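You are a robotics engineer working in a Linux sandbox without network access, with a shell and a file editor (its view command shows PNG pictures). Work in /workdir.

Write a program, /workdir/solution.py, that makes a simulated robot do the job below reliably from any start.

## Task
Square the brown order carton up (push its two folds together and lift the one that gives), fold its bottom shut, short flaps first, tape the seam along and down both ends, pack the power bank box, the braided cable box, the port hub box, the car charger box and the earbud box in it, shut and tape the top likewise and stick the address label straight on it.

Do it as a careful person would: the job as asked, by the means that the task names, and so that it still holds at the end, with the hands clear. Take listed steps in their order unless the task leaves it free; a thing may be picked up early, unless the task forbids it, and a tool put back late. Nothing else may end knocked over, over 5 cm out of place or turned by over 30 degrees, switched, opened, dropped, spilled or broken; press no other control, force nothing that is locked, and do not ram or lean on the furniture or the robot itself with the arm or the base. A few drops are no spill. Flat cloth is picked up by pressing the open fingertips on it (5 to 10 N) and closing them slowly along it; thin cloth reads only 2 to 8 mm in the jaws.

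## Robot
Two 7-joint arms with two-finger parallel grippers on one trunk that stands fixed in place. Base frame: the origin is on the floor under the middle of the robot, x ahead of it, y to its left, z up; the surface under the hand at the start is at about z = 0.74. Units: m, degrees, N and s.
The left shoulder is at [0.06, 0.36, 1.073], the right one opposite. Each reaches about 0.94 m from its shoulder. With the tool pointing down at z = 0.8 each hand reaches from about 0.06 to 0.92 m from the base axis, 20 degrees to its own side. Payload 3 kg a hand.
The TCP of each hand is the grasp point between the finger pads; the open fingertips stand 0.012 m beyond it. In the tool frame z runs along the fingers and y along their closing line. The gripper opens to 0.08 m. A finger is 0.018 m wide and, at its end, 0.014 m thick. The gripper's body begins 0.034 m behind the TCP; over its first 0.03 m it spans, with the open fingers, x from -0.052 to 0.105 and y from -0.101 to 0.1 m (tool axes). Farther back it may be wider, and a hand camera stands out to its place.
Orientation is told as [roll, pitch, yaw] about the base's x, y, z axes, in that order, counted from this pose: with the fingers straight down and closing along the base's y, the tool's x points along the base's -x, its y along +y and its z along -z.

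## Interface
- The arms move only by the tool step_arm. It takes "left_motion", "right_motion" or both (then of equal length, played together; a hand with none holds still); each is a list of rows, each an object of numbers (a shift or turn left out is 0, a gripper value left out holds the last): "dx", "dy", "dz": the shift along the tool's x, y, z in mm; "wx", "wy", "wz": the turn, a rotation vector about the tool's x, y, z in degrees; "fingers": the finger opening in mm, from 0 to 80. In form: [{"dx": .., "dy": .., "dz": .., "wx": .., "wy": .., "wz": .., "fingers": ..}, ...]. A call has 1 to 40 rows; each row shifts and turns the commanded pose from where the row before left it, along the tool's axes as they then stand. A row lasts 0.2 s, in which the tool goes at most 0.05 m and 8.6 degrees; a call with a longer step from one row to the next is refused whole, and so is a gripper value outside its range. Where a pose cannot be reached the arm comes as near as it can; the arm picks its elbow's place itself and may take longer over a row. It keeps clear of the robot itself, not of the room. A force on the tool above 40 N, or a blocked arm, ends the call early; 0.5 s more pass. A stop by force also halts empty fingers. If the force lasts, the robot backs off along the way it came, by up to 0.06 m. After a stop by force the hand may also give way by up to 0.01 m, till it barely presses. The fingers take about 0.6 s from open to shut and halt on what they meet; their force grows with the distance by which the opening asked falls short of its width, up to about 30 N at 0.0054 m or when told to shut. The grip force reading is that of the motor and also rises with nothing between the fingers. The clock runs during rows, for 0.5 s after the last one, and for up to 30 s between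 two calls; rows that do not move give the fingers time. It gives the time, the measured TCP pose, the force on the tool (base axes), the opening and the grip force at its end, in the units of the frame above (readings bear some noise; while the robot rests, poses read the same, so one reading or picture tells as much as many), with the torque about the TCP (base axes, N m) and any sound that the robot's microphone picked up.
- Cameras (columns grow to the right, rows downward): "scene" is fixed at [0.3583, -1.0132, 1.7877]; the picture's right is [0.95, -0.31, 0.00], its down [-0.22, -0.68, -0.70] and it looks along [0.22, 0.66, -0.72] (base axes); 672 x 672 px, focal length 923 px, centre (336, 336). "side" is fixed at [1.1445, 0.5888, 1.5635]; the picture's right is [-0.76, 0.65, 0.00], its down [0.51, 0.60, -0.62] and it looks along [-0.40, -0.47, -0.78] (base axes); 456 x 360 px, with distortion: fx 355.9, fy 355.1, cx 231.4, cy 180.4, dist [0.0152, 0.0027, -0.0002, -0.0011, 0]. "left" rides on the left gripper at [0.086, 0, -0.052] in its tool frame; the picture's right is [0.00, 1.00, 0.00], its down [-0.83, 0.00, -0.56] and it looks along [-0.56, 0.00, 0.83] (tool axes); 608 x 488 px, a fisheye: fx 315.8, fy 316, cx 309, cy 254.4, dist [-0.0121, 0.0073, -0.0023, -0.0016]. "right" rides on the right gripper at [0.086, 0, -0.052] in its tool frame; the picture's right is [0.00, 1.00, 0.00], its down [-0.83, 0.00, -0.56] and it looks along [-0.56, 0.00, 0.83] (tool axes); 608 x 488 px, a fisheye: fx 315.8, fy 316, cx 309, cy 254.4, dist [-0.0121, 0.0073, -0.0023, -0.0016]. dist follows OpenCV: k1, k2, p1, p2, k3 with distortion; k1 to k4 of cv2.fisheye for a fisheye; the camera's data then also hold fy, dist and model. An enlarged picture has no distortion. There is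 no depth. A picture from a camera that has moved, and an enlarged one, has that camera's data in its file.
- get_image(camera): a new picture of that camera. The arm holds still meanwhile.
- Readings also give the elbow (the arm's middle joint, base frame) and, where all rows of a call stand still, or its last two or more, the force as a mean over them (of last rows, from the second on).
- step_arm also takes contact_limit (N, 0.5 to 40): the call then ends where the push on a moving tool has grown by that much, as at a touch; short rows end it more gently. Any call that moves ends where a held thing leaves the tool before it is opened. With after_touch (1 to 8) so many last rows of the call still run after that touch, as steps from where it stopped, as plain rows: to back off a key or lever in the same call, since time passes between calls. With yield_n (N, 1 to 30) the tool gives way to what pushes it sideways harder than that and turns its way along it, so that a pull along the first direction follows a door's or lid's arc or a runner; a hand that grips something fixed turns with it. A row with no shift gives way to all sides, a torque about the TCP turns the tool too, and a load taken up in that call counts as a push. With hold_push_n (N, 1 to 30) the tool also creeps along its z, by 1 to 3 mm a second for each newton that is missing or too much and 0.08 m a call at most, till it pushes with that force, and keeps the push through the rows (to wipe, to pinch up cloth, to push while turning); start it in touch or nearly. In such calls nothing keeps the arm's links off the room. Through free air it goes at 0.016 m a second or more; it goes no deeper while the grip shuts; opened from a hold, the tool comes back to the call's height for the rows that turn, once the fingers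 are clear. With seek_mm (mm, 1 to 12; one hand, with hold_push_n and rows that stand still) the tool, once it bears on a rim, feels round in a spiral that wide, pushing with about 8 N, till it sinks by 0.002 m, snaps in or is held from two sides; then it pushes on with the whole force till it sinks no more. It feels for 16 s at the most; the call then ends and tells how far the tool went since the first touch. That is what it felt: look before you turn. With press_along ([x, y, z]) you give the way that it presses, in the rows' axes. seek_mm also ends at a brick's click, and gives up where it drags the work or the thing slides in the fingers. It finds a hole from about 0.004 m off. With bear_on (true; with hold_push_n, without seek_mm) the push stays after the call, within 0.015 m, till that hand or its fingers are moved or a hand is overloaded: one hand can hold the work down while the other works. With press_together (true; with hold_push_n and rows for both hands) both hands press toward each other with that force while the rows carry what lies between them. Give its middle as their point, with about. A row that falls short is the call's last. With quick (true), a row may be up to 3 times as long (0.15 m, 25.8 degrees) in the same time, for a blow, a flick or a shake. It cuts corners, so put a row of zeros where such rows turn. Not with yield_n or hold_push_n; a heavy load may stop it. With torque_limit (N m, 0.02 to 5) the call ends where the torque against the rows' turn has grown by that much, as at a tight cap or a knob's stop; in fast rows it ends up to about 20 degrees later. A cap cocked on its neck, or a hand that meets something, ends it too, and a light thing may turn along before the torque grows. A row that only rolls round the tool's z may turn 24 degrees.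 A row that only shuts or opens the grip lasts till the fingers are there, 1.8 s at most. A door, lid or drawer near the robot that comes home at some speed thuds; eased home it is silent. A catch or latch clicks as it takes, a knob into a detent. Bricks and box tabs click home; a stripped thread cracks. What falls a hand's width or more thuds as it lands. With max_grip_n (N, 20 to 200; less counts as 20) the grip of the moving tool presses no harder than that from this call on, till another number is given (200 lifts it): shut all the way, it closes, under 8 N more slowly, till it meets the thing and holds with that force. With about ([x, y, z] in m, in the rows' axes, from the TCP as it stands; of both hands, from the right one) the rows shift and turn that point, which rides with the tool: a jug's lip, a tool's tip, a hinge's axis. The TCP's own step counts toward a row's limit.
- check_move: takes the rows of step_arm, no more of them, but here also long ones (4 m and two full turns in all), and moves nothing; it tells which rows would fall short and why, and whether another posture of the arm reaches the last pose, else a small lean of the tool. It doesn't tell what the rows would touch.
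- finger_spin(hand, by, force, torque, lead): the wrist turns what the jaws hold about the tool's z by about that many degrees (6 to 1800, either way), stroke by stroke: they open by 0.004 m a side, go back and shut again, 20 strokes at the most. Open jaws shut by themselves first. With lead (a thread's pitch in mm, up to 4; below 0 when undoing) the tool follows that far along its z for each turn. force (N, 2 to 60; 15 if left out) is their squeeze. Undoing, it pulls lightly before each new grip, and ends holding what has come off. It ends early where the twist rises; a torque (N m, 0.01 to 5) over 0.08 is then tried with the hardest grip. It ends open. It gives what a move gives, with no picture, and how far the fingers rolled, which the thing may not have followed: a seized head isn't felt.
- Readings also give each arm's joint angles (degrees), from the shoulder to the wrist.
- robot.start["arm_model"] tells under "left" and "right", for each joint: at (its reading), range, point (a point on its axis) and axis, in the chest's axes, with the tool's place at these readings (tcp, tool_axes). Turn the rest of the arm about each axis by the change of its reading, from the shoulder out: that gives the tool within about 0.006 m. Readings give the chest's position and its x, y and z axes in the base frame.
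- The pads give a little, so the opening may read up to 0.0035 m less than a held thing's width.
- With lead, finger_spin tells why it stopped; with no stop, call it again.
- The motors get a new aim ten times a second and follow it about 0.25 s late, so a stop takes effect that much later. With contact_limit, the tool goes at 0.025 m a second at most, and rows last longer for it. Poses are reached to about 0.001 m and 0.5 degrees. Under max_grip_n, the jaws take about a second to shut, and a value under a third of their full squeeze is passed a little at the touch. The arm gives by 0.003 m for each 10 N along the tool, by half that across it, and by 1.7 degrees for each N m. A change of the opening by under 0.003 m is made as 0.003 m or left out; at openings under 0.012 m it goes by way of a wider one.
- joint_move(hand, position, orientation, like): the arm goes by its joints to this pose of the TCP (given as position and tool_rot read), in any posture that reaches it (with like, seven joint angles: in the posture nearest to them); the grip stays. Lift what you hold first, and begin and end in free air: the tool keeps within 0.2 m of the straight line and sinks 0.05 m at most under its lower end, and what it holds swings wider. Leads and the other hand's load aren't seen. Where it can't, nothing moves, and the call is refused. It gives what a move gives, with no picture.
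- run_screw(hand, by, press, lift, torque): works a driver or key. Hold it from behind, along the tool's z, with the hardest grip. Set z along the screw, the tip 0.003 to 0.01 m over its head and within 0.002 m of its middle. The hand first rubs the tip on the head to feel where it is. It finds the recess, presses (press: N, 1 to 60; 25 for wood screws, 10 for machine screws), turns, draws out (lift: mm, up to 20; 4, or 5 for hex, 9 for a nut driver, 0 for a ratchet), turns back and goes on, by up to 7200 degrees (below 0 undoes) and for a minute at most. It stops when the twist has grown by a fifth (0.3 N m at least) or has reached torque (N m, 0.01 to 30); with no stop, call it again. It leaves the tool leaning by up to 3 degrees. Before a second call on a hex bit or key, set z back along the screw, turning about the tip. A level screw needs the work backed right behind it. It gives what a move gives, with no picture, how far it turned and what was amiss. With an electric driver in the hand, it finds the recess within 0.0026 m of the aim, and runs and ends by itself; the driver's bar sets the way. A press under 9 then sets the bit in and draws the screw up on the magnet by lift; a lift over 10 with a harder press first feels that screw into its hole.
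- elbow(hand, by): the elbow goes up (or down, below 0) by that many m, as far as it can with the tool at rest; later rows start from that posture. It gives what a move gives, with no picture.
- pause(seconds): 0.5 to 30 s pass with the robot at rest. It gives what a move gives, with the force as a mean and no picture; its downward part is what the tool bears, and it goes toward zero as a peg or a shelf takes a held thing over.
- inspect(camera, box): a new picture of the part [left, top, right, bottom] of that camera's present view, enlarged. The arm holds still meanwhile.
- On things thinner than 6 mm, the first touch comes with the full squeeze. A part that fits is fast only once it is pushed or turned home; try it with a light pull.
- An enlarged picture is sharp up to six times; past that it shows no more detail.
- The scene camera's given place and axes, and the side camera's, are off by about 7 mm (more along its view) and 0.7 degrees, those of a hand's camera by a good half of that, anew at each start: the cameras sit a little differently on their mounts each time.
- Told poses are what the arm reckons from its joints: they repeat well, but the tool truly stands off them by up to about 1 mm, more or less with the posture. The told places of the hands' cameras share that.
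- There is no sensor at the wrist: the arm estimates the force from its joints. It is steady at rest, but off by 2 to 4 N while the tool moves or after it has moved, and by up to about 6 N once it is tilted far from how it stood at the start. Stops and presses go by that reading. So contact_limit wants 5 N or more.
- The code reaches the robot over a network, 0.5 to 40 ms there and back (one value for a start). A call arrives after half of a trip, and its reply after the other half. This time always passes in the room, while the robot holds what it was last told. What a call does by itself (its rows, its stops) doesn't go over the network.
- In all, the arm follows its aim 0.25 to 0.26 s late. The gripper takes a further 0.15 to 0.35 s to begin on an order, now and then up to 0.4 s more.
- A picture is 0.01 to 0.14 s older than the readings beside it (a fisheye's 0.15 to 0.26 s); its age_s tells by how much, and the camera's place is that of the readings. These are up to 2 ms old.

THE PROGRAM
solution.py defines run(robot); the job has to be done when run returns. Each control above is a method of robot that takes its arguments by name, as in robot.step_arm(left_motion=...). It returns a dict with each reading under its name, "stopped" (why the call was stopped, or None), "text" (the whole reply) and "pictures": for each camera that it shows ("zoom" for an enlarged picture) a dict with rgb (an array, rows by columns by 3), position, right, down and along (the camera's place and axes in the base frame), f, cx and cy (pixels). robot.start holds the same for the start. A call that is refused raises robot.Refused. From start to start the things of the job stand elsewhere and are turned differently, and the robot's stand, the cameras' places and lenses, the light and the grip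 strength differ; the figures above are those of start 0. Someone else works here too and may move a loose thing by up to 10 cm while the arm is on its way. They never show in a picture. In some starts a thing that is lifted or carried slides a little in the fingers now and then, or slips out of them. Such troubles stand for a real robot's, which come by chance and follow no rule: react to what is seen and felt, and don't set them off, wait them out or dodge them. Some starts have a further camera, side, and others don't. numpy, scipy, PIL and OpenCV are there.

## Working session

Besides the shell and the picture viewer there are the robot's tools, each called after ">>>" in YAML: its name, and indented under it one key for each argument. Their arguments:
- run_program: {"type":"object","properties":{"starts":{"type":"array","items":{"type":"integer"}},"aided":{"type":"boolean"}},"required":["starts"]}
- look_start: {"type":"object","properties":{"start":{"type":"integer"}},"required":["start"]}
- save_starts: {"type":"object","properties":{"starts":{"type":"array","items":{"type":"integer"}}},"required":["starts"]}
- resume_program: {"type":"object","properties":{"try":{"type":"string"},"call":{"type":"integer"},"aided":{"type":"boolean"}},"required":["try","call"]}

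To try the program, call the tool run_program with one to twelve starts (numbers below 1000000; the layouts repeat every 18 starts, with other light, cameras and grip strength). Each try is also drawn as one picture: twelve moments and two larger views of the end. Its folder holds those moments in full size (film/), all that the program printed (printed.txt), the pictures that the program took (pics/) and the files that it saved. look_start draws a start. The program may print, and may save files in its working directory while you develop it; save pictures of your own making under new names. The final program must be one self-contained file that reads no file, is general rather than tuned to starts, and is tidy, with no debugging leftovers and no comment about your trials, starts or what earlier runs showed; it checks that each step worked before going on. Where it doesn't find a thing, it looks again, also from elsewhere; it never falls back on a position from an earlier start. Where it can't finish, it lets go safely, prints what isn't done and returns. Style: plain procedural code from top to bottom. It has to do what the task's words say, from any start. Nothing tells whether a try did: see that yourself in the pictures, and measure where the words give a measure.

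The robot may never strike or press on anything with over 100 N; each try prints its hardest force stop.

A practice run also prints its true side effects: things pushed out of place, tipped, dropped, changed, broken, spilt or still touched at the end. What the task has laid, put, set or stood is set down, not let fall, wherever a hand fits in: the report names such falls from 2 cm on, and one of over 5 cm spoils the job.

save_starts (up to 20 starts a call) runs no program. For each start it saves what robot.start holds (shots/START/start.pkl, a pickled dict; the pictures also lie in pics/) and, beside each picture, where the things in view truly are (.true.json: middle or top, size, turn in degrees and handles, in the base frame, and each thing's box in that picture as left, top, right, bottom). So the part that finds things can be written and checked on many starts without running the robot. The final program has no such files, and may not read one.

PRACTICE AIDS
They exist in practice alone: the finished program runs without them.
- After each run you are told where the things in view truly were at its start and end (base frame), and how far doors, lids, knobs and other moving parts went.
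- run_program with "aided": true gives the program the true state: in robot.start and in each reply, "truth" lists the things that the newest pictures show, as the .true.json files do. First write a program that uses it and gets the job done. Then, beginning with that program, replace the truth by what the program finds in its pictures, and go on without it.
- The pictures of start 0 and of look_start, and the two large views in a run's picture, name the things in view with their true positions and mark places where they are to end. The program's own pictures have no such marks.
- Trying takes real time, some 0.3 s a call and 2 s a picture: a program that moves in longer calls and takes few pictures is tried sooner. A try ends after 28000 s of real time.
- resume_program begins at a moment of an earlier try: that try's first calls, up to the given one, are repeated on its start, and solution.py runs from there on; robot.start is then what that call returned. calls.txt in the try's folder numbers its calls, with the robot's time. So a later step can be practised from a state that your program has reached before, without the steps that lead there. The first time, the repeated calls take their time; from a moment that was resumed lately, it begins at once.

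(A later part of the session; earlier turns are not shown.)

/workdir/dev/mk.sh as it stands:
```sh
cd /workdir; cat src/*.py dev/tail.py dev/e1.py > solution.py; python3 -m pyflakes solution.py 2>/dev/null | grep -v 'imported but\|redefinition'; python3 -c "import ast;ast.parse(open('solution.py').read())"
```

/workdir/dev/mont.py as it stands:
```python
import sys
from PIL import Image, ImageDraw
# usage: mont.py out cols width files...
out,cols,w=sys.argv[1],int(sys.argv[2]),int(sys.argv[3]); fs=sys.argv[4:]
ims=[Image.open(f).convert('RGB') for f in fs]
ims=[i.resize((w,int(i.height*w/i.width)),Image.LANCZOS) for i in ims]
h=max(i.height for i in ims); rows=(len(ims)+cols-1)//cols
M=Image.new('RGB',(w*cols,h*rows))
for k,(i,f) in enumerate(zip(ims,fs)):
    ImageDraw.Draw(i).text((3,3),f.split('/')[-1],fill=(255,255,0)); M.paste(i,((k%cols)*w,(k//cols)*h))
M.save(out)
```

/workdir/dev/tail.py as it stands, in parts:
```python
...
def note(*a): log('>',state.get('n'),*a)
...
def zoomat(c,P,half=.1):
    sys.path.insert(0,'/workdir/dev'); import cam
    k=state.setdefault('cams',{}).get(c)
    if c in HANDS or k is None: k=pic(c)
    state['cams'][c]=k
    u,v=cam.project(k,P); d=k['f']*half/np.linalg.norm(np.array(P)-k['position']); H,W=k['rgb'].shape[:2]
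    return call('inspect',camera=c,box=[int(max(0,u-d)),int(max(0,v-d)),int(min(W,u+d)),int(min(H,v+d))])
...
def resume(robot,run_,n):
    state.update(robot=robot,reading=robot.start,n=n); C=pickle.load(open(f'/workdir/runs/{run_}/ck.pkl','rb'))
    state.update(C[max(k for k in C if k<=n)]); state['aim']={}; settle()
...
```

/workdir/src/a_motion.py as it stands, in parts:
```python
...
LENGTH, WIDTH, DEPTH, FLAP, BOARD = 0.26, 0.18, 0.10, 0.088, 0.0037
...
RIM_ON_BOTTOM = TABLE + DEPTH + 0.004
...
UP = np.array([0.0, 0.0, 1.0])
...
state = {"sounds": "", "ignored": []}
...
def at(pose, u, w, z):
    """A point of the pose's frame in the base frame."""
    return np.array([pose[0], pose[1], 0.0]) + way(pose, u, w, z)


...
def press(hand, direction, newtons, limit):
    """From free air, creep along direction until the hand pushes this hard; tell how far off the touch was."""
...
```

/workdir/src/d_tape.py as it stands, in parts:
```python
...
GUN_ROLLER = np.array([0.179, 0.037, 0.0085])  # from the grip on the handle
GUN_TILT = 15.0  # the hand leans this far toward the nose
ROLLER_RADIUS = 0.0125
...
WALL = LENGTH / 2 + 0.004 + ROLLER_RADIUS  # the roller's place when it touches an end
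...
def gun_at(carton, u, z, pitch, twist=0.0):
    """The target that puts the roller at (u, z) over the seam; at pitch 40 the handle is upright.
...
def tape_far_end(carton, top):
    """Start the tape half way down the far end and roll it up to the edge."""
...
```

View /workdir/v/a.png

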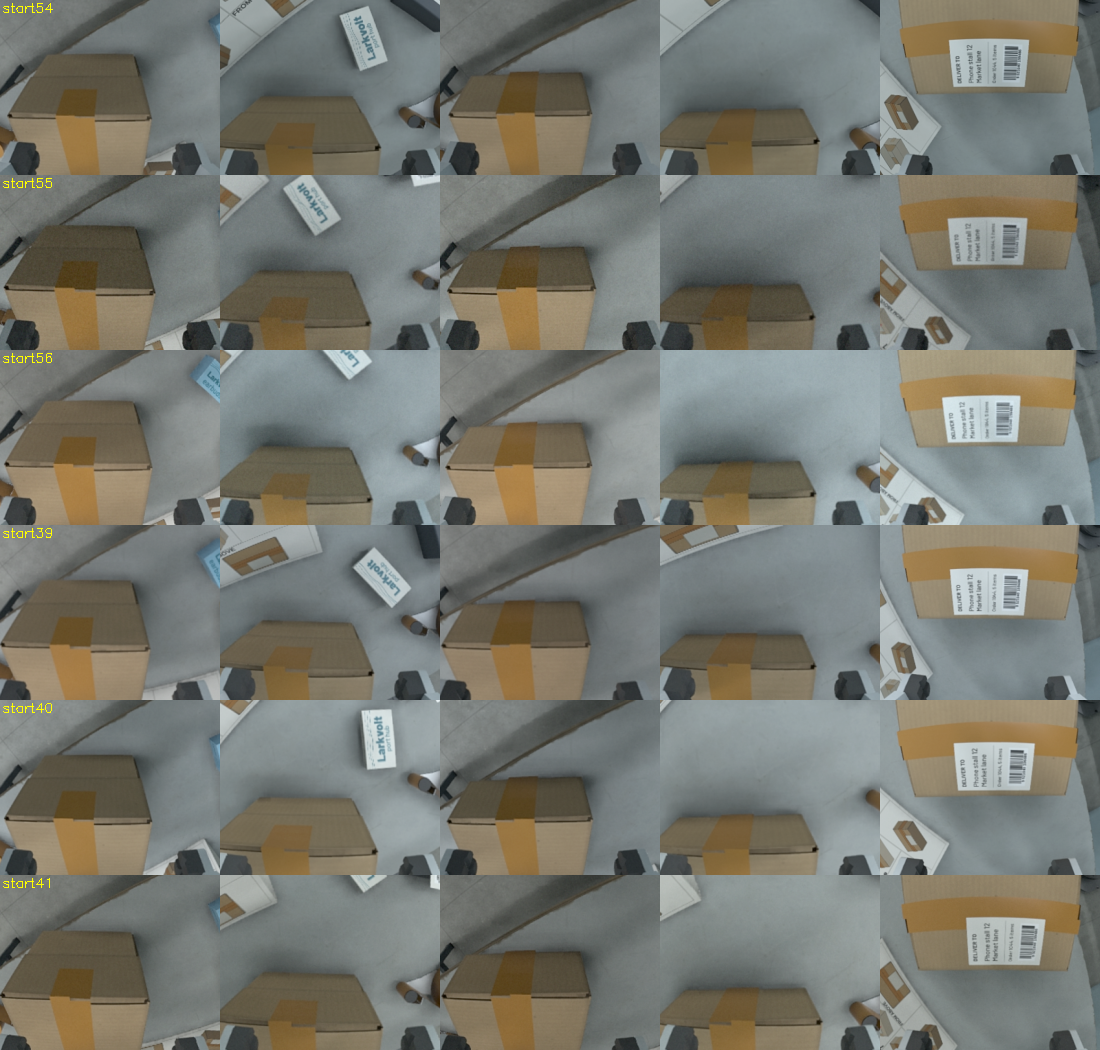

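View /workdir/v/b.png

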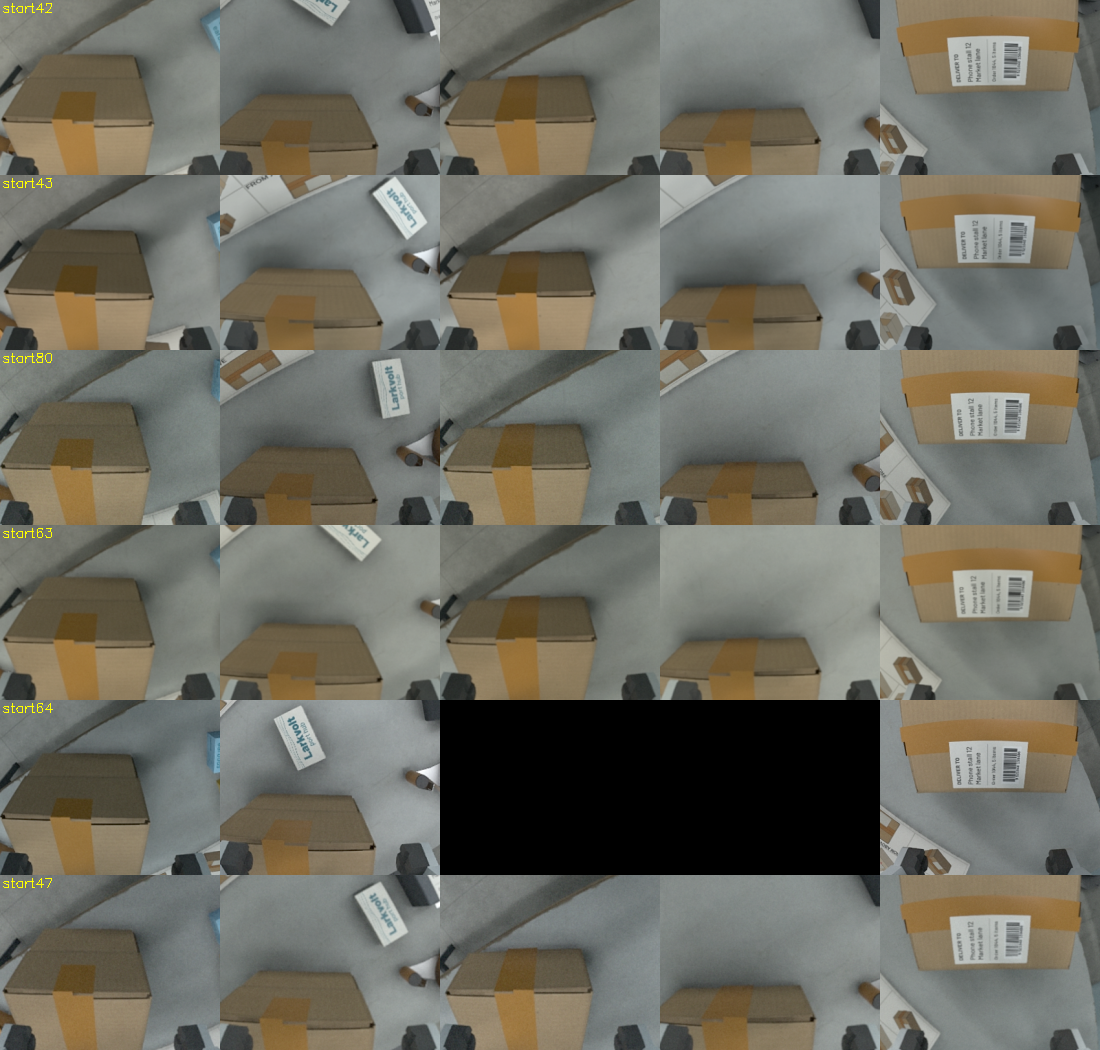

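```bash
cd /workdir && cat src/d_tape.py
```

```text
# ---------------------------------------------------------------- taping

# The gun's axes point toward its nose, across it in its plane, and through it from the roll's open side.
GUN_ROLLER = np.array([0.179, 0.037, 0.0085])  # from the grip on the handle
GUN_TILT = 15.0  # the hand leans this far toward the nose
ROLLER_RADIUS = 0.0125
GUN = "tape gun", "red", gun_faces, range(-30, 211, 6)
LABEL = "address label", "white", label_faces, range(-66, 67, 6)
WALL = LENGTH / 2 + 0.004 + ROLLER_RADIUS  # the roller's place when it touches an end


def gun_axes(heading, pitch=0.0, bank=0.0):
    """The axes of a gun that has been turned from lying on its side: nose down by pitch, rolled by bank."""
    return turn(UP, heading) @ turn([0, 1, 0], pitch) @ turn([1, 0, 0], bank) @ np.diag([1.0, -1.0, -1.0])


def gun_target(roller, axes):
    """The hand's target that gives the gun these axes and puts its roller at this point."""
    return roller - axes @ state["roller"], axes @ turn([0, 1, 0], -state["tilt"]) @ np.diag([-1.0, -1.0, 1.0])


def gun_lying(gun, pitch=0.0):
    """The target for the gun that lies at a flat pose, or is tipped up from there onto its nose."""
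    axes = gun_axes(gun[2], pitch)
    return gun_target(at(gun, 0.203, 0, TABLE) + axes @ [-0.018, 0.037, -0.0265], axes)


def gun_at(carton, u, z, pitch, twist=0.0):
    """The target that puts the roller at (u, z) over the seam; at pitch 40 the handle is upright.

    With twist the hand turns on by that angle, so that the jaws spring the roller against a wall.
    """
    position, axes = gun_target(at(carton, u, 0, z), gun_axes(carton[2], 50 + pitch, 90))
    return position, turn(way(carton, 0, 1), twist) @ axes


def gun_route():
    """The way from the gun's rest to the carton's far end. The gun is never level, where it would sag in the jaws."""
    places = [((0.62, -0.44, 1.02), 80, 32, 0), ((0.55, -0.42, 1.08), 40, 25, 25), ((0.58, -0.36, 1.12), -5, 10, 45),
              ((0.68, -0.28, 1.14), -30, 40, 75)]
    return [(np.array(place), gun_target(BASE, gun_axes(*angles))[1]) for place, *angles in places]


def find_gun(expected):
    state.update(roller=GUN_ROLLER.copy(), tilt=GUN_TILT)
    return close_in("right", expected, lambda pose: above(gun_lying(pose), 0.14, 80), *GUN)


def crowded(pose, first, last):
    """Tell whether a hand's body that lies low across a pose, from u = first to last, would touch the label feeder."""
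    body = [at(pose, u, w, 0) for u in np.linspace(first, last, 4) for w in np.linspace(-0.1, 0.1, 11)]
    u, w, _ = np.transpose([local(state["label"], point) for point in body])
    return np.any((np.abs(u) < 0.065) & (np.abs(w) < 0.046) | (np.abs(u - 0.026) < 0.068) & (np.abs(w) < 0.067))


def slide_gun(gun, goal):
    """Take the handle with the fingertips alone and slide the gun along the table; give its new flat pose."""
    def pinch(pose):
        return at(pose, -0.05, 0, TABLE + 0.047), down(pose, (-1, 0))

    with suppress(Failed):
        move(right=above(pinch(gun), 0.04, 45))
        settle("right")
        if not move(right=pinch(gun), step=0.005, touch=8):
            grip("right", 0.022, "the gun's handle")
            move(right=pinch(goal), step=0.008, angle=3)
    fingers(right=45)
    move(right=raised("right", 0.1))
    return find_gun(goal)


def see_handle():
    """How the gun's handle lies in the right hand: its shift along the fingers and its sag."""
    position, axes = tool("right")
    nominal = gun_axes(0) @ turn([0, 1, 0], -GUN_TILT) @ np.diag([-1.0, -1.0, 1.0])
    top = (gun_faces(BASE)[0] - [0.006, 0, TABLE + 0.035]) @ nominal

    def handle(values):
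        slid = turn([0, 1, 0], values[1]) @ turn([0, 0, 1], values[3])
        return [position + (top @ slid.T + [0, values[2], values[0]]) @ axes.T]

    views = look("right")
    fits = [fit_thing(views, "red", handle, (0, sag, 0, 0), (0.005, 8, 0.003, 3), count=40) for sag in (0, 12)]
    state["fits"] = fits
    return max(fits, key=lambda result: result[1])[0][:2]


def take_gun(gun):
    """Grip the gun's handle close to the roll, tip the gun up onto its nose and lift it."""
    move(right=above(gun_lying(gun), 0.04, 42))
    settle("right")
    if move(right=gun_lying(gun), step=0.005, touch=8):
        raise Failed("the hand met something over the gun's handle")
    grip("right", 0.022, "the gun's handle")
    state["handle"] = see_handle()
    move(right=[gun_lying(gun, pitch) for pitch in (10, 20, 32)], step=0.012)
    move(right=raised("right", 0.1), step=0.015)


def check_gun():
    """Allow for how the gun has slid in the jaws since it was gripped."""
    shift, sag = see_handle() - state["handle"]
    state["dev"]("slid", shift, sag)
    if abs(sag) > 10 or abs(shift) > 0.012:
        raise Failed("the gun has slid too far in the jaws")
    state.update(tilt=GUN_TILT - sag, roller=GUN_ROLLER + [0, 0, shift])


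def put_gun_down(gun):
    """Carry the gun back, set its nose on the table, lay it down and let go; give its flat pose."""
    route = gun_route()
    nearest = np.argmax([np.trace(axes.T @ tool("right")[1]) for _, axes in route])
    try:
        if not 0.012 < opening("right") < 0.036:
            raise Failed("the gun is not in the hand")
        move(right=route[nearest::-1] + [above(gun_lying(gun, 32), 0.1)], step=0.025, angle=6)
        move(right=[above(gun_lying(gun, pitch), 0.002) for pitch in (32, 20, 10, 3)], step=0.012)
        settle("right")
        move(right=gun_lying(gun), step=0.005, touch=8)
        fingers(right=42)
        move(right=raised("right", 0.14))
    except Failed:
        back_off("right")
        gun = search("right", *GUN)
    return find_gun(gun)


def fetch_gun(gun, carton, rim):
    """Bring the gun to the carton that the left hand holds shut; give the flat pose from which it was lifted."""
    for _ in range(6):
        roomy = gun.copy()
        while crowded(roomy, 0, 0.04):
            roomy -= [0.004, 0.006, 0]
        if crowded(gun, 0, 0.04):
            gun = slide_gun(gun, roomy - [0.003, 0.004, 0])
            continue
        try:
            take_gun(gun)
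            move(right=gun_route(), step=0.025, angle=6)
            check_gun()
            return gun
        except Failed:
            gun = put_gun_down(gun)
            hold_shut(carton, rim)
    raise Failed("the tape gun could not be picked up")


def return_gun(gun, rest):
    """Lay the gun down where it was lifted, and make sure that it ends where it was found."""
    gun = put_gun_down(gun)
    for _ in range(3):
        if np.linalg.norm(gun[:2] - rest[:2]) < 0.015 and abs(gun[2] - rest[2]) < 8:
            return
        gun = slide_gun(gun, rest)
    print("The tape gun is not back in its place.")


def roll(carton, *points, step=0.006):
    """Lead the roller through points (u, z, pitch[, twist]), turning the gun about the roller."""
    path = []
    for point in points:
        start, end = state["rolled"], np.array([*point, 0.0][:4])
        count = int(np.abs(end - start)[2:].max() // 6) + 1
        path += [gun_at(carton, *(start + (end - start) * (k + 1) / count)) for k in range(count)]
        state["rolled"] = end
    move(right=path, step=step, angle=3)


def running():
    """Tell whether the tape has run without a break since the last time of listening."""
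    sounds = heard()
    return "rip" in sounds and "snap" not in sounds


def tape_far_end(carton, top):
    """Start the tape half way down the far end and roll it up to the edge."""
    least = np.clip(10 + 2 * (26 - state["reading"]["right_gripper_force"]), 9, 19)
    for twist in least + np.array([0, 2, 4, 7]):
        roll(carton, (WALL + 0.015, top - 0.062, 70), step=0.02)
        settle("right")
        heard()
        roll(carton, (WALL, top - 0.062, 70), (WALL, top - 0.06, 70, twist))
        roll(carton, (WALL, top - 0.042, 70, twist + 2), step=0.003)
        if heard().endswith("rip"):
            roll(carton, (WALL, top, 70, twist + 8), step=0.003)
        roll(carton, (WALL, state["rolled"][1], 70))
        if running():
            return
        roll(carton, (WALL + 0.015, state["rolled"][1], 70))
    raise Failed("the tape did not take on the carton's end")


def tape_top(carton, top):
    """Feel for the top with the roller and lay the tape along the seam."""
    edge, level = LENGTH / 2 - 0.004, top + ROLLER_RADIUS
    roll(carton, (WALL + 0.004, level + 0.016, 58), (edge, level + 0.018, 45))
    state["roller"][0] += 0.018 - press("right", -UP, 7, 0.035)
    roll(carton, (0.07, level - 0.005, 45), step=0.008)
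    anchor = at(carton, -0.03, 0.082, top + 0.012), down(carton, (0, 1), (0, 35)), 80
    move(left=[raised("left", 0.03), (at(carton, -0.09, 0.1, top + 0.07), down(carton, (-1, 1), (-15, 20))),
               above(anchor, 0.02), above(anchor, 0.007)], step=0.02)
    press("left", -UP, 17, 0.025)
    roll(carton, (-0.04, level - 0.005, 42), (-0.11, level - 0.005, 27), (-LENGTH / 2, level - 0.005, 22), step=0.008)
    if not running():
        raise Failed("the tape did not run along the seam")


def tape_near_end(carton, top):
    """Roll the tape down the near end and tip the gun until its blade cuts."""
    roll(carton, (-WALL - 0.004, top + 0.009, 10), (-WALL - 0.005, top - 0.004, -10), (-WALL - 0.004, top - 0.015, -42))
    wall, low = -WALL - 0.004 + press("right", way(carton, 1, 0), 6, 0.025), top - 0.055
    roll(carton, (wall + 0.006, top - 0.018, -42), (wall + 0.007, top - 0.038, -42), step=0.003)
    if not running():
        raise Failed("the tape did not run down the carton's end")
    roll(carton, (wall + 0.008, low, -42), step=0.003)
    roll(carton, (wall - 0.003, low, -42), (wall - 0.003, low, -12), step=0.012)
    wall += press("right", way(carton, 1, 0), 3, 0.03) - 0.003
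    for count, pitch in enumerate(np.arange(-8, 15, 2.5)):
        roll(carton, (wall + 0.006 + 0.001 * count, low, pitch))
        if state["sounds"].endswith("snap"):
            break
    else:
        raise Failed("the tape was not cut")
    roll(carton, (wall - 0.02, low, pitch - 8), step=0.02)


def leave_carton(carton, top):
    """Take the roller off the carton, then the left hand, and bring the gun over the far end."""
    u, z, pitch, _ = state["rolled"]
    roll(carton, (1.06 * u, z + 0.005, pitch), (1.12 * u, top + 0.06, max(pitch, -5)), step=0.02)
    move(left=[raised("left", 0.05), (np.array([0.55, 0.36, 1.1]), down(BASE, (-1, 0)))])
    roll(carton, (max(u, -0.05), 1.0, 25 if u < 0 else 45), (0.08, 1.0, 45), step=0.03)


def tape_seam(carton, rim):
    """Roll tape up the far end, along the seam and down the near end, cut it and put the gun back."""
    state["label"] = search("right", *LABEL)
    top, rest = rim + 0.004, find_gun(search("right", *GUN))
    gun = fetch_gun(rest, carton, rim)
    try:
        state["rolled"] = np.array([WALL + 0.03, top + 0.02, 55, 0])
        move(right=gun_at(carton, *state["rolled"]), step=0.03, angle=6)
        tape_far_end(carton, top)
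        tape_top(carton, top)
        tape_near_end(carton, top)
    finally:
        with suppress(Failed):
            leave_carton(carton, top)
        return_gun(gun, rest)


def is_taped(carton, top):
    """Tell whether tape is seen all along the seam and down both ends, on both sides of the middle."""
    def covered(view, places):
        points = np.array([[at(carton, u, w, z) for u, z in places] for w in (-0.008, 0.008)])
        return sample(likeness(view, "orange"), project(view, points)) > 0.7

    seam = np.any([covered(view, [(u, top) for u in np.linspace(-0.12, 0.12, 25)]) for view in look(*HANDS)], 0)
    move((at(carton, -0.2, 0.04, top + 0.12), down(carton, (-1, 0))),
         (at(carton, 0.17, -0.04, top + 0.1), down(carton, (1, 0), (-20, 0))))
    ends = [covered(view, [(end * (LENGTH / 2 + BOARD), top - z) for z in np.linspace(0.01, 0.035, 10)])
            for view, end in zip(look(*HANDS), (-1, 1))]
    go_home()
    state["dev"]("taped", *[part.mean() for part in (seam, *ends)])
    return seam.mean() > 0.85 and np.mean(ends, (1, 2)).min() > 0.7


def shut_and_tape(rim, before):
    """Fold the short flaps in, the long ones over them, and tape the seam."""
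    bend_flaps(crease_short_flaps, rim, before, CREASED)
    bend_flaps(fold_long_flaps, rim, CREASED, FOLDED)
    for _ in range(3):
        try:
            hold_shut(state["carton"], rim)
            tape_seam(state["carton"], rim)
            see_carton(rim, SHUT)
            if is_taped(state["carton"], rim + 0.004):
                return
        except Failed:
            back_off()
            see_carton(rim, SHUT, FOLDED)
    raise Failed("the seam is not taped")


def shut_bottom():
    bend_flaps(splay_long_flaps, RIM_ON_FLAPS, UPRIGHT, SPLAYED)
    shut_and_tape(RIM_ON_FLAPS, SPLAYED)
```

```bash
cd /workdir && grep '^>' runs/110_start64/log.txt | grep -E 'taped|slid|handle|FAILED|see' | cut -c1-150 | tail -32; echo; awk -F'[# ]' '$2>=140 && $2<=188' runs/110_start64/log.txt | grep '^#' | sed -E 's/ q\[[^]]*\]//' | cut -c1-150
```

```text
> 234 see [0.642 0.024 0.095] err  92 [ 0. -1. -0. -3.] 0.97 
> 244 see [0.641 0.022 0.224] err  92 [  0. -37.  -1. -40.] 0.98 
> 254 see [0.656 0.021 0.294] err  92 [-15. -37. -43. -40.] 0.94 
> 267 see [0.656 0.019 0.805] err  91 [-15. -37. -42. -39.] 0.99 
> 277 see [0.656 0.02  0.33 ] err  92 [-15. -37. -43. -40.] 0.96 
> 293 see [0.655 0.02  0.315] err  92 [-15. -37. -43. -40.] 0.96 
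> 315 see [0.655 0.02  0.225] err  92 [-15. -39. -43. -40.] 0.95 
> 328 see [0.656 0.019 0.733] err  91 [-15. -37. -43. -40.] 0.99 
> 338 see [0.656 0.02  0.356] err  92 [-15. -37. -43. -40.] 0.97 
> 351 see [0.655 0.02  0.251] err  92 [-15. -37. -43. -41.] 0.96 
> 375 see [0.648 0.034 2.763] err  92 [-15. -37. -43. -41.] 0.96 
> 388 see [0.633 0.059 7.702] err  92 [-15. -36. -42. -42.] 0.94 
> 399 see [0.633 0.058 7.462] err  92 [-15. -37. -43. -43.] 0.95 
> 413 see [0.633 0.058 7.448] err  92 [-15. -37. -43. -43.] 0.95 
> 431 see [0.633 0.056 8.056] err  91 [-15. -37. -42. -43.] 0.99 
> 442 see [0.633 0.058 7.462] err  92 [-15. -37. -43. -42.] 0.95 
> 467 see [0.633 0.057 7.504] err  92 [-15. -37. -43. -43.] 0.95 
> 481 see [0.633 0.056 8.159] err  91 [-14. -37. -42. -43.] 0.99 
> 492 see [0.633 0.058 7.474] err  92 [-15. -37. -43. -43.] 0.95 
> 508 see [  0.671  -0.046 -30.432] err  92 [  2. -40. -13. -37.] 0.97 
> 519 see [  0.671  -0.045 -30.565] err  92 [ 63. -38.  60. -38.] 0.9 
> 537 see [  0.67   -0.047 -28.836] err  92 [86. 53. 89. 52.] 0.96 
> 573 handle [1.78  0.261] [0.85, 0.85] 21 None
> 578 handle [-1.408 -0.414] [0.85, 0.85] 21 None
> 578 slid -0.0032 -0.6752
> 603 FAILED the tape did not run along the seam
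> 635 see [  0.657  -0.008 -39.176] err  92 [83. 54. 89. 42.] 0.93 
> 671 handle [1.865 0.17 ] [0.85, 0.85] 21 None
> 676 handle [-0.335  0.126] [0.85, 0.85] 21 None
> 676 slid -0.0022 -0.0441
> 743 see [  0.659  -0.009 -38.852] err  92 [86. 90. 88. 85.] 0.89 
> 752 taped 1.0 1.0 1.0

#140 grip:674 t277 L(-2,2,20)w78.7 R(2,-1,2)w22.0 [ 0.641 -0.539  0.776] 
#141 look:261 t278 L(-2,1,19)w78.7 
#143 take_gun:970 t280 L(-2,1,20)w78.7 R(1,1,-6)w22.0 [ 0.642 -0.491  0.874] 
#144 take_gun:971 t283 L(-2,1,20)w78.7 R(2,0,-7)w22.0 [ 0.641 -0.49   0.974] 
#145 fetch_gun:1013 t290 L(-2,1,20)w78.7 R(2,-2,-2)w22.0 [ 0.679 -0.278  1.14 ] 
#146 look:261 t291 L(-2,1,20)w78.7 
#148 tape_seam:1116 t294 L(-2,0,20)w78.7 R(1,-0,-4)w22.0 [ 0.89  -0.181  1.12 ] 
#149 roll:1040 t296 L(-2,1,20)w78.7 R(2,-1,-3)w22.0 [ 0.913 -0.194  1.011] 
#150 roll:1040 t299 L(-3,2,20)w78.7 R(8,-6,-4)w27.0 [ 0.902 -0.19   1.012] 
#151 roll:1040 t301 L(-4,3,20)w78.7 R(10,-5,-5)w27.9 [ 0.902 -0.191  1.03 ]  !['heard: rip, rip']
#152 roll:1040 t304 L(-4,3,20)w79.0 R(1,-1,-4)w22.9 [ 0.9   -0.186  1.072]  !['heard: rip']
#153 roll:1040 t307 L(-3,3,19)w79.0 R(-0,-1,4)w23.6 [ 0.901 -0.188  1.074] 
#154 roll:1040 t312 L(-3,2,19)w79.0 R(2,-1,-2)w22.0 [ 0.824 -0.141  1.141] 
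#155 press:190 t313 L(-4,2,19)w79.0 R(2,-1,-2)w22.0 [ 0.824 -0.141  1.138] 
#156 press:190 t313 L(-4,2,19)w79.0 R(1,-1,-2)w22.0 [ 0.824 -0.141  1.136] 
#157 press:190 t314 L(-4,2,19)w79.0 R(1,-1,-2)w22.0 [ 0.825 -0.141  1.133] 
#158 press:190 t315 L(-3,2,19)w79.0 R(0,-1,-2)w22.0 [ 0.824 -0.141  1.13 ] 
#159 press:190 t316 L(-3,2,19)w79.0 R(0,-2,1)w22.0 [ 0.824 -0.141  1.128]  !['heard: rip']
#160 press:190 t316 L(-3,2,19)w79.0 R(2,-1,2)w22.0 [ 0.824 -0.141  1.128] 
#161 press:190 t317 L(-3,2,19)w79.0 R(1,-1,3)w22.0 [ 0.824 -0.142  1.128] 
#162 press:190 t318 L(-3,2,19)w79.0 R(3,-1,5)w22.0 [ 0.824 -0.142  1.127] 
#163 roll:1040 t320 L(-2,2,19)w79.0 R(4,-3,11)w22.0 [ 0.777 -0.112  1.128]  !['heard: rip']
#164 tape_top:1074 t323 L(-0,-1,0)w80.0 [0.691 0.043 0.95 ] R(3,-3,10)w22.0 
#165 press:190 t324 L(-1,-1,4)w80.0 [0.691 0.043 0.948] R(3,-3,9)w22.0 
#166 press:190 t325 L(-2,-0,9)w80.0 [0.691 0.043 0.948] R(3,-3,9)w22.0 
#167 press:190 t326 L(-4,0,15)w80.0 [0.691 0.043 0.948] R(3,-2,9)w22.0 
#168 press:190 t326 L(-4,0,17)w80.0 [0.691 0.043 0.948] R(3,-2,9)w22.0 
#169 roll:1040 t334 L(-4,1,17)w80.0 R(3,-2,10)w22.0 [0.542 0.032 1.133]  !['heard: rip, rip, rip, rip, rip, rip']
#170 roll:1040 t342 L(-4,1,17)w80.0 R(3,-0,-3)w22.0 [0.411 0.11  1.032] 
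#171 roll:1040 t345 L(-4,1,17)w80.0 R(1,-1,0)w22.0 [0.391 0.122 0.98 ] 
#172 press:190 t346 L(-3,1,17)w80.0 R(-3,0,-2)w22.0 [0.392 0.122 0.98 ] 
#173 press:190 t347 L(-3,0,17)w80.0 R(-4,1,-1)w22.0 [0.392 0.122 0.98 ]  !['heard: rip']
#174 press:190 t348 L(-2,-1,17)w80.0 R(-4,1,-1)w22.0 [0.393 0.121 0.98 ] 
#175 press:190 t348 L(-1,-1,17)w80.0 R(-4,1,-1)w22.0 [0.394 0.121 0.98 ] 
#176 roll:1040 t351 L(1,-3,16)w80.0 R(-6,4,-2)w22.6 [0.397 0.12  0.961]  !['heard: rip']
#177 roll:1040 t352 L(1,-3,16)w80.0 R(-6,2,-2)w22.6 [0.398 0.12  0.944] 
#178 roll:1040 t355 L(0,-2,16)w80.0 R(1,-1,-4)w22.6 [0.438 0.095 1.023] 
#179 press:190 t356 L(0,-2,16)w80.0 R(-0,0,-4)w22.6 [0.44  0.093 1.023] 
#180 press:190 t357 L(0,-3,16)w80.0 R(2,0,-3)w22.6 [0.441 0.093 1.023] 
#181 press:190 t358 L(0,-3,16)w80.0 R(-0,-1,-2)w22.6 [0.443 0.091 1.024] 
#182 press:190 t358 L(0,-3,16)w80.0 R(-0,0,-3)w22.6 [0.444 0.091 1.023] 
#183 press:190 t359 L(0,-2,16)w80.0 R(-0,-1,-4)w22.6 [0.446 0.09  1.023] 
#184 press:190 t360 L(1,-3,16)w80.0 R(-4,-0,-2)w22.6 [0.447 0.089 1.023] 
#185 roll:1040 t361 L(0,-2,16)w80.0 R(-0,1,-4)w23.2 [0.458 0.082 1.031]  !['heard: snap']
#186 roll:1040 t362 L(0,-3,16)w80.0 R(1,-3,-2)w23.2 [0.42  0.105 1.014] 
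#187 roll:1040 t365 L(-0,-2,16)w80.0 R(0,-0,-3)w23.2 [0.428 0.1   1.152] 
#188 leave_carton:1105 t369 L(-0,-0,-0)w80.0 [0.549 0.36  1.1  ] 
```

```bash
cd /workdir && awk -F'[# ]' '$2>=574 && $2<=612' runs/110_start64/log.txt | grep '^#' | sed -E 's/ q\[[^]]*\]//' | cut -c1-170; for s in 54 55 56 39 40 41 42 43 80 63 47; do echo $s $(grep -E '^> [0-9]+ (handle|taped)' runs/110_start$s/log.txt | sed -E 's/^> [0-9]+ //; s/handle \[[^]]*\] \[[^]]*\] /g/; s/ None//' | tr '\n' ' '); done
```

```text
#574 take_gun:970 t1040 L(-2,2,24)w78.7 R(2,1,-4)w22.0 [ 0.638 -0.491  0.874] 
#575 take_gun:971 t1042 L(-1,1,23)w78.7 R(2,1,-6)w22.0 [ 0.639 -0.491  0.973] 
#576 fetch_gun:1013 t1049 L(-2,2,24)w78.7 R(1,-0,-3)w22.0 [ 0.68  -0.279  1.139] 
#577 look:261 t1050 L(-1,1,23)w78.7 
#579 tape_seam:1116 t1053 L(-1,1,23)w78.7 R(1,-1,-3)w22.0 [ 0.894 -0.177  1.03 ] 
#580 roll:1040 t1055 L(-1,1,23)w78.7 R(2,-1,-2)w22.0 [ 0.916 -0.187  0.922] 
#581 roll:1040 t1058 L(-1,1,23)w78.7 R(5,-5,-4)w27.6 [ 0.904 -0.184  0.926]  !['heard: rip']
#582 roll:1040 t1059 L(-2,2,24)w78.7 R(7,-4,-4)w28.2 [ 0.904 -0.184  0.943]  !['heard: snap, rip']
#583 roll:1040 t1063 L(-1,1,23)w79.0 R(-0,-1,-4)w22.6 [ 0.902 -0.181  0.984]  !['heard: rip']
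#584 roll:1040 t1065 L(-2,2,24)w79.0 R(1,-0,-3)w22.0 [ 0.903 -0.18   0.984] 
#585 roll:1040 t1070 L(-1,1,23)w79.0 R(3,0,-5)w22.0 [ 0.825 -0.138  1.055] 
#586 press:190 t1071 L(-1,1,23)w79.0 R(3,-0,-4)w22.0 [ 0.825 -0.138  1.05 ] 
#587 press:190 t1072 L(-1,1,23)w79.0 R(3,-1,-3)w22.0 [ 0.825 -0.138  1.049] 
#588 press:190 t1073 L(-1,1,23)w79.0 R(2,-3,-2)w22.0 [ 0.825 -0.138  1.046] 
#589 press:190 t1074 L(-1,1,23)w79.0 R(3,-3,-2)w22.0 [ 0.825 -0.138  1.044] 
#590 press:190 t1074 L(-1,1,23)w79.0 R(2,-3,-2)w22.0 [ 0.825 -0.138  1.043] 
#591 press:190 t1075 L(-2,1,23)w79.0 R(2,-2,-2)w22.0 [ 0.824 -0.138  1.041] 
#592 press:190 t1076 L(-1,1,23)w79.0 R(0,-0,-3)w22.0 [ 0.825 -0.138  1.04 ] 
#593 press:190 t1076 L(-1,1,23)w79.0 R(2,-2,-3)w22.0 [ 0.825 -0.138  1.038] 
#594 press:190 t1077 L(-1,1,23)w79.0 R(3,-1,1)w22.0 [ 0.826 -0.138  1.036] 
#595 press:190 t1078 L(-1,1,23)w79.0 R(4,-1,2)w22.0 [ 0.826 -0.138  1.036] 
#596 roll:1040 t1080 L(-1,1,23)w79.0 R(7,-8,7)w27.6 [ 0.778 -0.113  1.038] 
#597 tape_top:1074 t1084 L(-4,-2,7)w80.0 [0.682 0.04  0.864] 
#598 press:190 t1084 L(-4,-1,8)w80.0 [0.682 0.04  0.862] 
#599 press:190 t1085 L(-4,-2,9)w79.7 [0.682 0.039 0.86 ] 
#600 press:190 t1086 L(-5,-2,14)w79.7 [0.682 0.039 0.859] 
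#601 press:190 t1087 L(-7,-0,20)w79.7 [0.682 0.039 0.859] 
#602 press:190 t1087 L(-8,0,25)w79.7 [0.682 0.039 0.859] 
#603 roll:1040 t1095 L(-8,-1,25)w79.7 R(5,-2,-3)w22.0 [0.536 0.022 1.039]  !['heard: snap']
#604 roll:1040 t1096 L(-7,-0,24)w79.7 R(3,-1,-3)w22.0 [0.523 0.03  1.092] 
#605 leave_carton:1105 t1100 L(0,-1,1)w80.0 [0.548 0.36  1.098] 
#606 roll:1040 t1104 R(1,0,-4)w22.0 [ 0.784 -0.115  1.176] 
#607 put_gun_down:990 t1112 R(3,0,-4)w22.0 [ 0.62  -0.439  1.018] 
#608 put_gun_down:990 t1113 R(1,2,-5)w22.0 [ 0.637 -0.494  0.97 ] 
#609 put_gun_down:991 t1118 R(0,2,-2)w22.0 [ 0.636 -0.538  0.782] 
#610 put_gun_down:993 t1119 R(-0,2,4)w22.0 [ 0.639 -0.542  0.775] 
#611 put_gun_down:994 t1120 R(0,1,0)w41.8 [ 0.639 -0.542  0.775] 
#612 put_gun_down:995 t1122 R(0,2,0)w41.8 [ 0.638 -0.541  0.913] 
54 g28 g30 taped 1.0 1.0 1.0 g29 g30 taped 1.0 1.0 1.0
55 g31 g31 taped 1.0 1.0 1.0 g31 g31 taped 1.0 1.0 1.0
56 g36 g37 taped 1.0 1.0 1.0 g36 g36 taped 1.0 1.0 1.0
39 g28 g28 taped 1.0 1.0 1.0 g28 g28 taped 1.0 1.0 1.0
40 g31 g31 taped 1.0 1.0 1.0 g31 g31 taped 1.0 1.0 1.0
41 g24 g24 taped 1.0 1.0 1.0 g24 g24 taped 1.0 1.0 1.0
42 g35 g35 taped 1.0 1.0 1.0 g35 g35 taped 1.0 1.0 1.0
43 g40 g40 taped 1.0 1.0 1.0 g40 g40 taped 1.0 1.0 1.0
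80 g42 g42 taped 1.0 1.0 1.0 g42 g42 taped 1.0 1.0 1.0
63 g35 g35 taped 1.0 1.0 1.0 g35 g35 taped 1.0 1.0 1.0
47 g28 g28 taped 1.0 1.0 1.0 g28 g28 taped 1.0 1.0 1.0
```

```bash
cd /workdir && grep -n -E 'is_taped|taped' runs/110_start64/log.txt | cut -c1-100; ls runs/110_start64/pics | grep png | awk -F_ '($1>=205 && $1<=235) || ($1>=625 && $1<=660) || $1>=745' | tr '\n' ' '
```

```text
197:#216 is_taped:1133 t418 L(-0,2,2)w80.0 [0.527 0.094 1.054] q[-59, -15, 85, 121, 17, 60, -14] R(2
201:> 221 taped 1.0 1.0 0.8
732:#747 is_taped:1133 t1334 L(-0,-0,2)w80.0 [0.529 0.148 0.967] q[-29, 4, 54, 132, -4, 45, -11] R(1
736:> 752 taped 1.0 1.0 1.0
231_right.png 629_right.png 783_right.png 792_right.png 797_left.png 798_right.png 800_left.png 801_right.png 804_left.png 805_right.png 810_right.png 813_right.png 835_right.png 856_right.png 860_scene.png 
```

```bash
cd /workdir && ls runs/110_start64/pics | grep png | awk -F_ '($1>=225 && $1<=260) || ($1>=690 && $1<=730)' | tr '\n' ' '; P=runs/110_start64/pics; python3 dev/mont.py v/a.png 3 500 $(ls $P/24[0-9]_left.png $P/25[0-9]_left.png 2>/dev/null| head -3) $P/804_left.png $P/805_right.png $P/860_scene.png
```

```text
231_right.png 240_right.png 244_left.png 245_right.png 247_left.png 248_right.png 252_left.png 253_right.png 701_right.png 704_right.png 707_right.png 710_right.png 719_right.png 724_right.png 729_right.png 
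```

View /workdir/v/a.png

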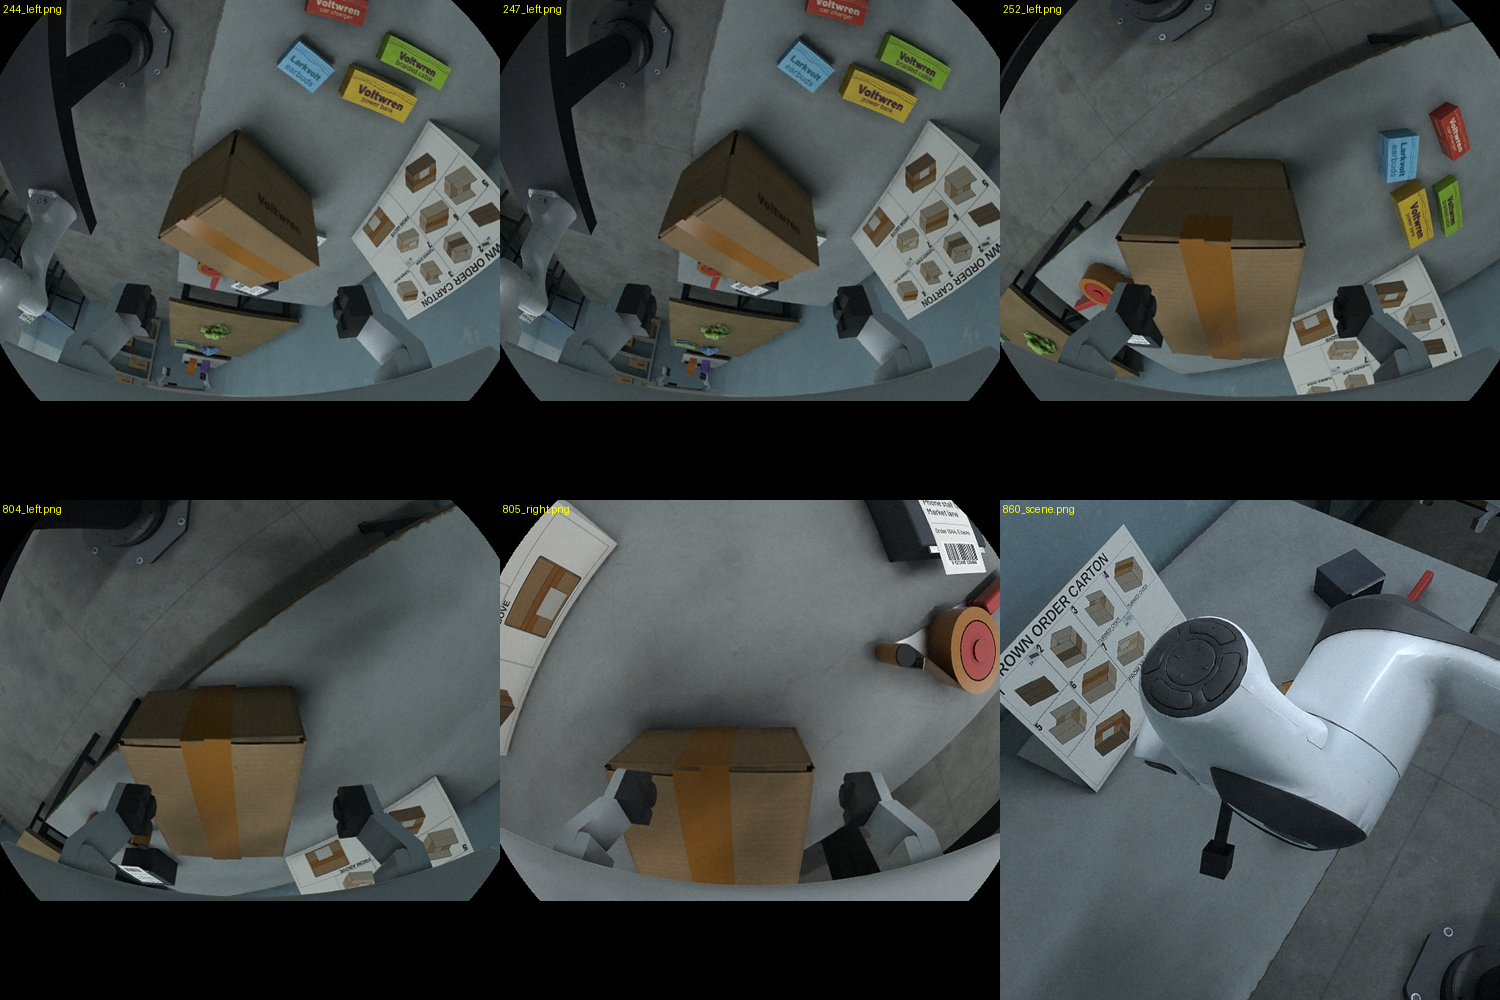

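```bash
cd /workdir && grep -n -E '^(58[0-9]|59[0-9]) ' runs/110_start64/calls.txt | cut -c1-60 | tr '\n' ';'; cat > dev/e1.py <<'E'
def main(robot):
    resume(robot,'110_start64',580)
    carton=state['carton']; top=RIM_ON_BOTTOM+.004
    state.update(tilt=GUN_TILT+.6752, roller=GUN_ROLLER+[0,0,-.0032], rolled=np.array([WALL + 0.015, top - 0.062, 70,0]))
    state['aim']['right']=gun_at(carton,*state['rolled'])
    global roll
    r0=roll
    def roll(*a,**k):
        r0(*a,**k); p=at(carton,*state['rolled'][:1],0,state['rolled'][1]+.01); zoomat('side' if 'side' in robot.start['pictures'] else 'scene',p,.08); t=state['Tn'].get('red tape gun'); note(state['rolled'],t and (t['centre'],t['yaw'],t['tilt']))
    tape_far_end(carton,top)
    edge, level = LENGTH / 2 - 0.004, top + ROLLER_RADIUS
    roll(carton, (WALL + 0.004, level + 0.016, 58), (edge, level + 0.018, 45))
    state["roller"][0] += 0.018 - press("right", -UP, 7, 0.035)
    roll(carton, (0.1, level - 0.005, 45), step=0.008)
    roll(carton, (0.07, level - 0.005, 45), step=0.008)
E
sh dev/mk.sh; ls runs/110_start64/pics | grep -c side; python3 - <<'E'
import json,glob
print(glob.glob('/workdir/runs/110_start64/pics/000*'))
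E
```

```text
580:580 1054.9 s step_arm;581:581 1057.6 s step_arm;582:582 1059.3 s step_arm;583:583 1062.7 s step_arm;584:584 1065.2 s step_arm;585:585 1070.5 s step_arm;586:586 1071.4 s step_arm;587:587 1072.2 s step_arm;588:588 1072.9 s step_arm;589:589 1073.6 s step_arm;590:590 1074.3 s step_arm;591:591 1075.1 s step_arm;592:592 1075.8 s step_arm;593:593 1076.5 s step_arm;594:594 1077.3 s step_arm;595:595 1078.0 s step_arm;596:596 1080.2 s step_arm;597:597 1083.7 s step_arm;598:598 1084.4 s step_arm;599:599 1085.2 s step_arm;2
['/workdir/runs/110_start64/pics/000_scene.png', '/workdir/runs/110_start64/pics/000_left.json', '/workdir/runs/110_start64/pics/000_left.png', '/workdir/runs/110_start64/pics/000_scene.json', '/workdir/runs/110_start64/pics/000_right.png', '/workdir/runs/110_start64/pics/000_side.json', '/workdir/runs/110_start64/pics/000_right.json', '/workdir/runs/110_start64/pics/000_side.png']
```

>>> resume_program:
  try: "110_start64"
  call: 580
  aided: true

```text
start 64: the program ran to its end; ended at 1081 s after 26 calls; force stops 0; side effects: order carton back top is still touched; order carton front top is still touched; order gun is still touched; picture: runs/111_start64/film.png
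truly, at the start (base frame, m): brown order carton middle [0.692, 0.07, 0.742], turned -98.0 degrees; power bank box middle [0.83, 0.278, 0.758], turned 3.0 degrees; brown order carton inside top [0.648, 0.075, 0.833], turned -98.0 degrees; braided cable box middle [0.865, 0.368, 0.753], turned 5.0 degrees; port hub box middle [0.883, -0.16, 0.754], turned -7.0 degrees; car charger box middle [0.693, 0.39, 0.758], turned 9.0 degrees; earbud box middle [0.686, 0.273, 0.759], turned -19.0 degrees; address label middle [0.797, -0.447, 0.815], turned -111.0 degrees; brown order carton back bottom flap middle [0.573, -0.096, 0.752], turned to 0.0 degrees (shut 90.0, open 0.0); brown order carton back wall middle [0.668, -0.109, 0.752], turned to 178.0 degrees (shut 90.0, open 0.0); brown order carton back top flap middle [0.764, -0.122, 0.752], turned to 0.0 degrees (shut 90.0, open 0.0); red tape gun middle [0.665, -0.444, 0.769], turned 89.0 degrees; brown order carton front bottom flap middle [0.597, 0.082, 0.742], turned to 0.0 degrees (shut 90.0, open 0.0); brown order carton left bottom flap middle [0.606, 0.122, 0.749], turned to 0.0 degrees (shut 90.0, open 0.0)
truly, at the end (base frame, m): brown order carton middle [0.629, -0.128, 0.792], turned 152.0 degrees; power bank box middle [0.576, -0.008, 0.765], turned 64.0 degrees; brown order carton inside top [0.673, -0.047, 0.748], turned 152.0 degrees; braided cable box middle [0.754, -0.106, 0.76], turned 61.0 degrees; port hub box middle [0.718, -0.066, 0.761], turned -118.0 degrees; car charger box middle [0.65, -0.048, 0.761], turned 62.0 degrees; earbud box middle [0.652, -0.05, 0.798], turned 62.0 degrees; address label middle [0.797, -0.447, 0.815], turned -111.0 degrees; brown order carton right top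 flap middle [0.595, -0.003, 0.839], turned to 90.0 degrees (shut 90.0, open 0.0); red tape gun middle [0.806, -0.116, 1.001], turned 5.0 degrees; brown order carton right wall middle [0.555, 0.017, 0.792], turned to 88.0 degrees (shut 90.0, open 0.0); brown order carton back top flap middle [0.69, -0.003, 0.843], turned to 90.3 degrees (shut 90.0, open 0.0); brown order carton front top flap middle [0.651, -0.087, 0.843], turned to 90.3 degrees (shut 90.0, open 0.0); brown order carton back wall middle [0.712, 0.037, 0.792], turned to 92.0 degrees (shut 90.0, open 0.0); brown order carton back bottom flap middle [0.69, -0.003, 0.742], turned to 90.0 degrees (shut 90.0, open 0.0); brown order carton front bottom flap middle [0.651, -0.087, 0.742], turned to 90.0 degrees (shut 90.0, open 0.0)
truly, parts that move: brown order carton back bottom flap turns from 90 (shut) to 0 (open) degrees: 0 at the start, -71.7 to 90.3 on the way, 90 at the end; brown order carton back wall turns from 90 (shut) to 0 (open) degrees: 178 at the start, 48.8 to 178 on the way, 92 at the end; brown order carton back top flap turns from 90 (shut) to 0 (open) degrees: 0 at the start, -69.7 to 90.3 on the way, 90.3 at the end; brown order carton front bottom flap turns from 90 (shut) to 0 (open) degrees: 0 at the start, -72.2 to 90.3 on the way, 90 at the end; brown order carton left bottom flap turns from 90 (shut) to 0 (open) degrees: 0 at the start, 0 to 104.4 on the way, 89.7 at the end; brown order carton left wall turns from 90 (shut) to 0 (open) degrees: 2 at the start, 2 to 131.2 on the way, 88 at the end; brown order carton left top flap turns from 90 (shut) to 0 (open) degrees: 0 at the start, -30.5 to 98.1 on the way, 90 at the end; brown order carton front top flap turns from 90 (shut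) to 0 (open) degrees: 0 at the start, -70.7 to 90.3 on the way, 90.3 at the end
```

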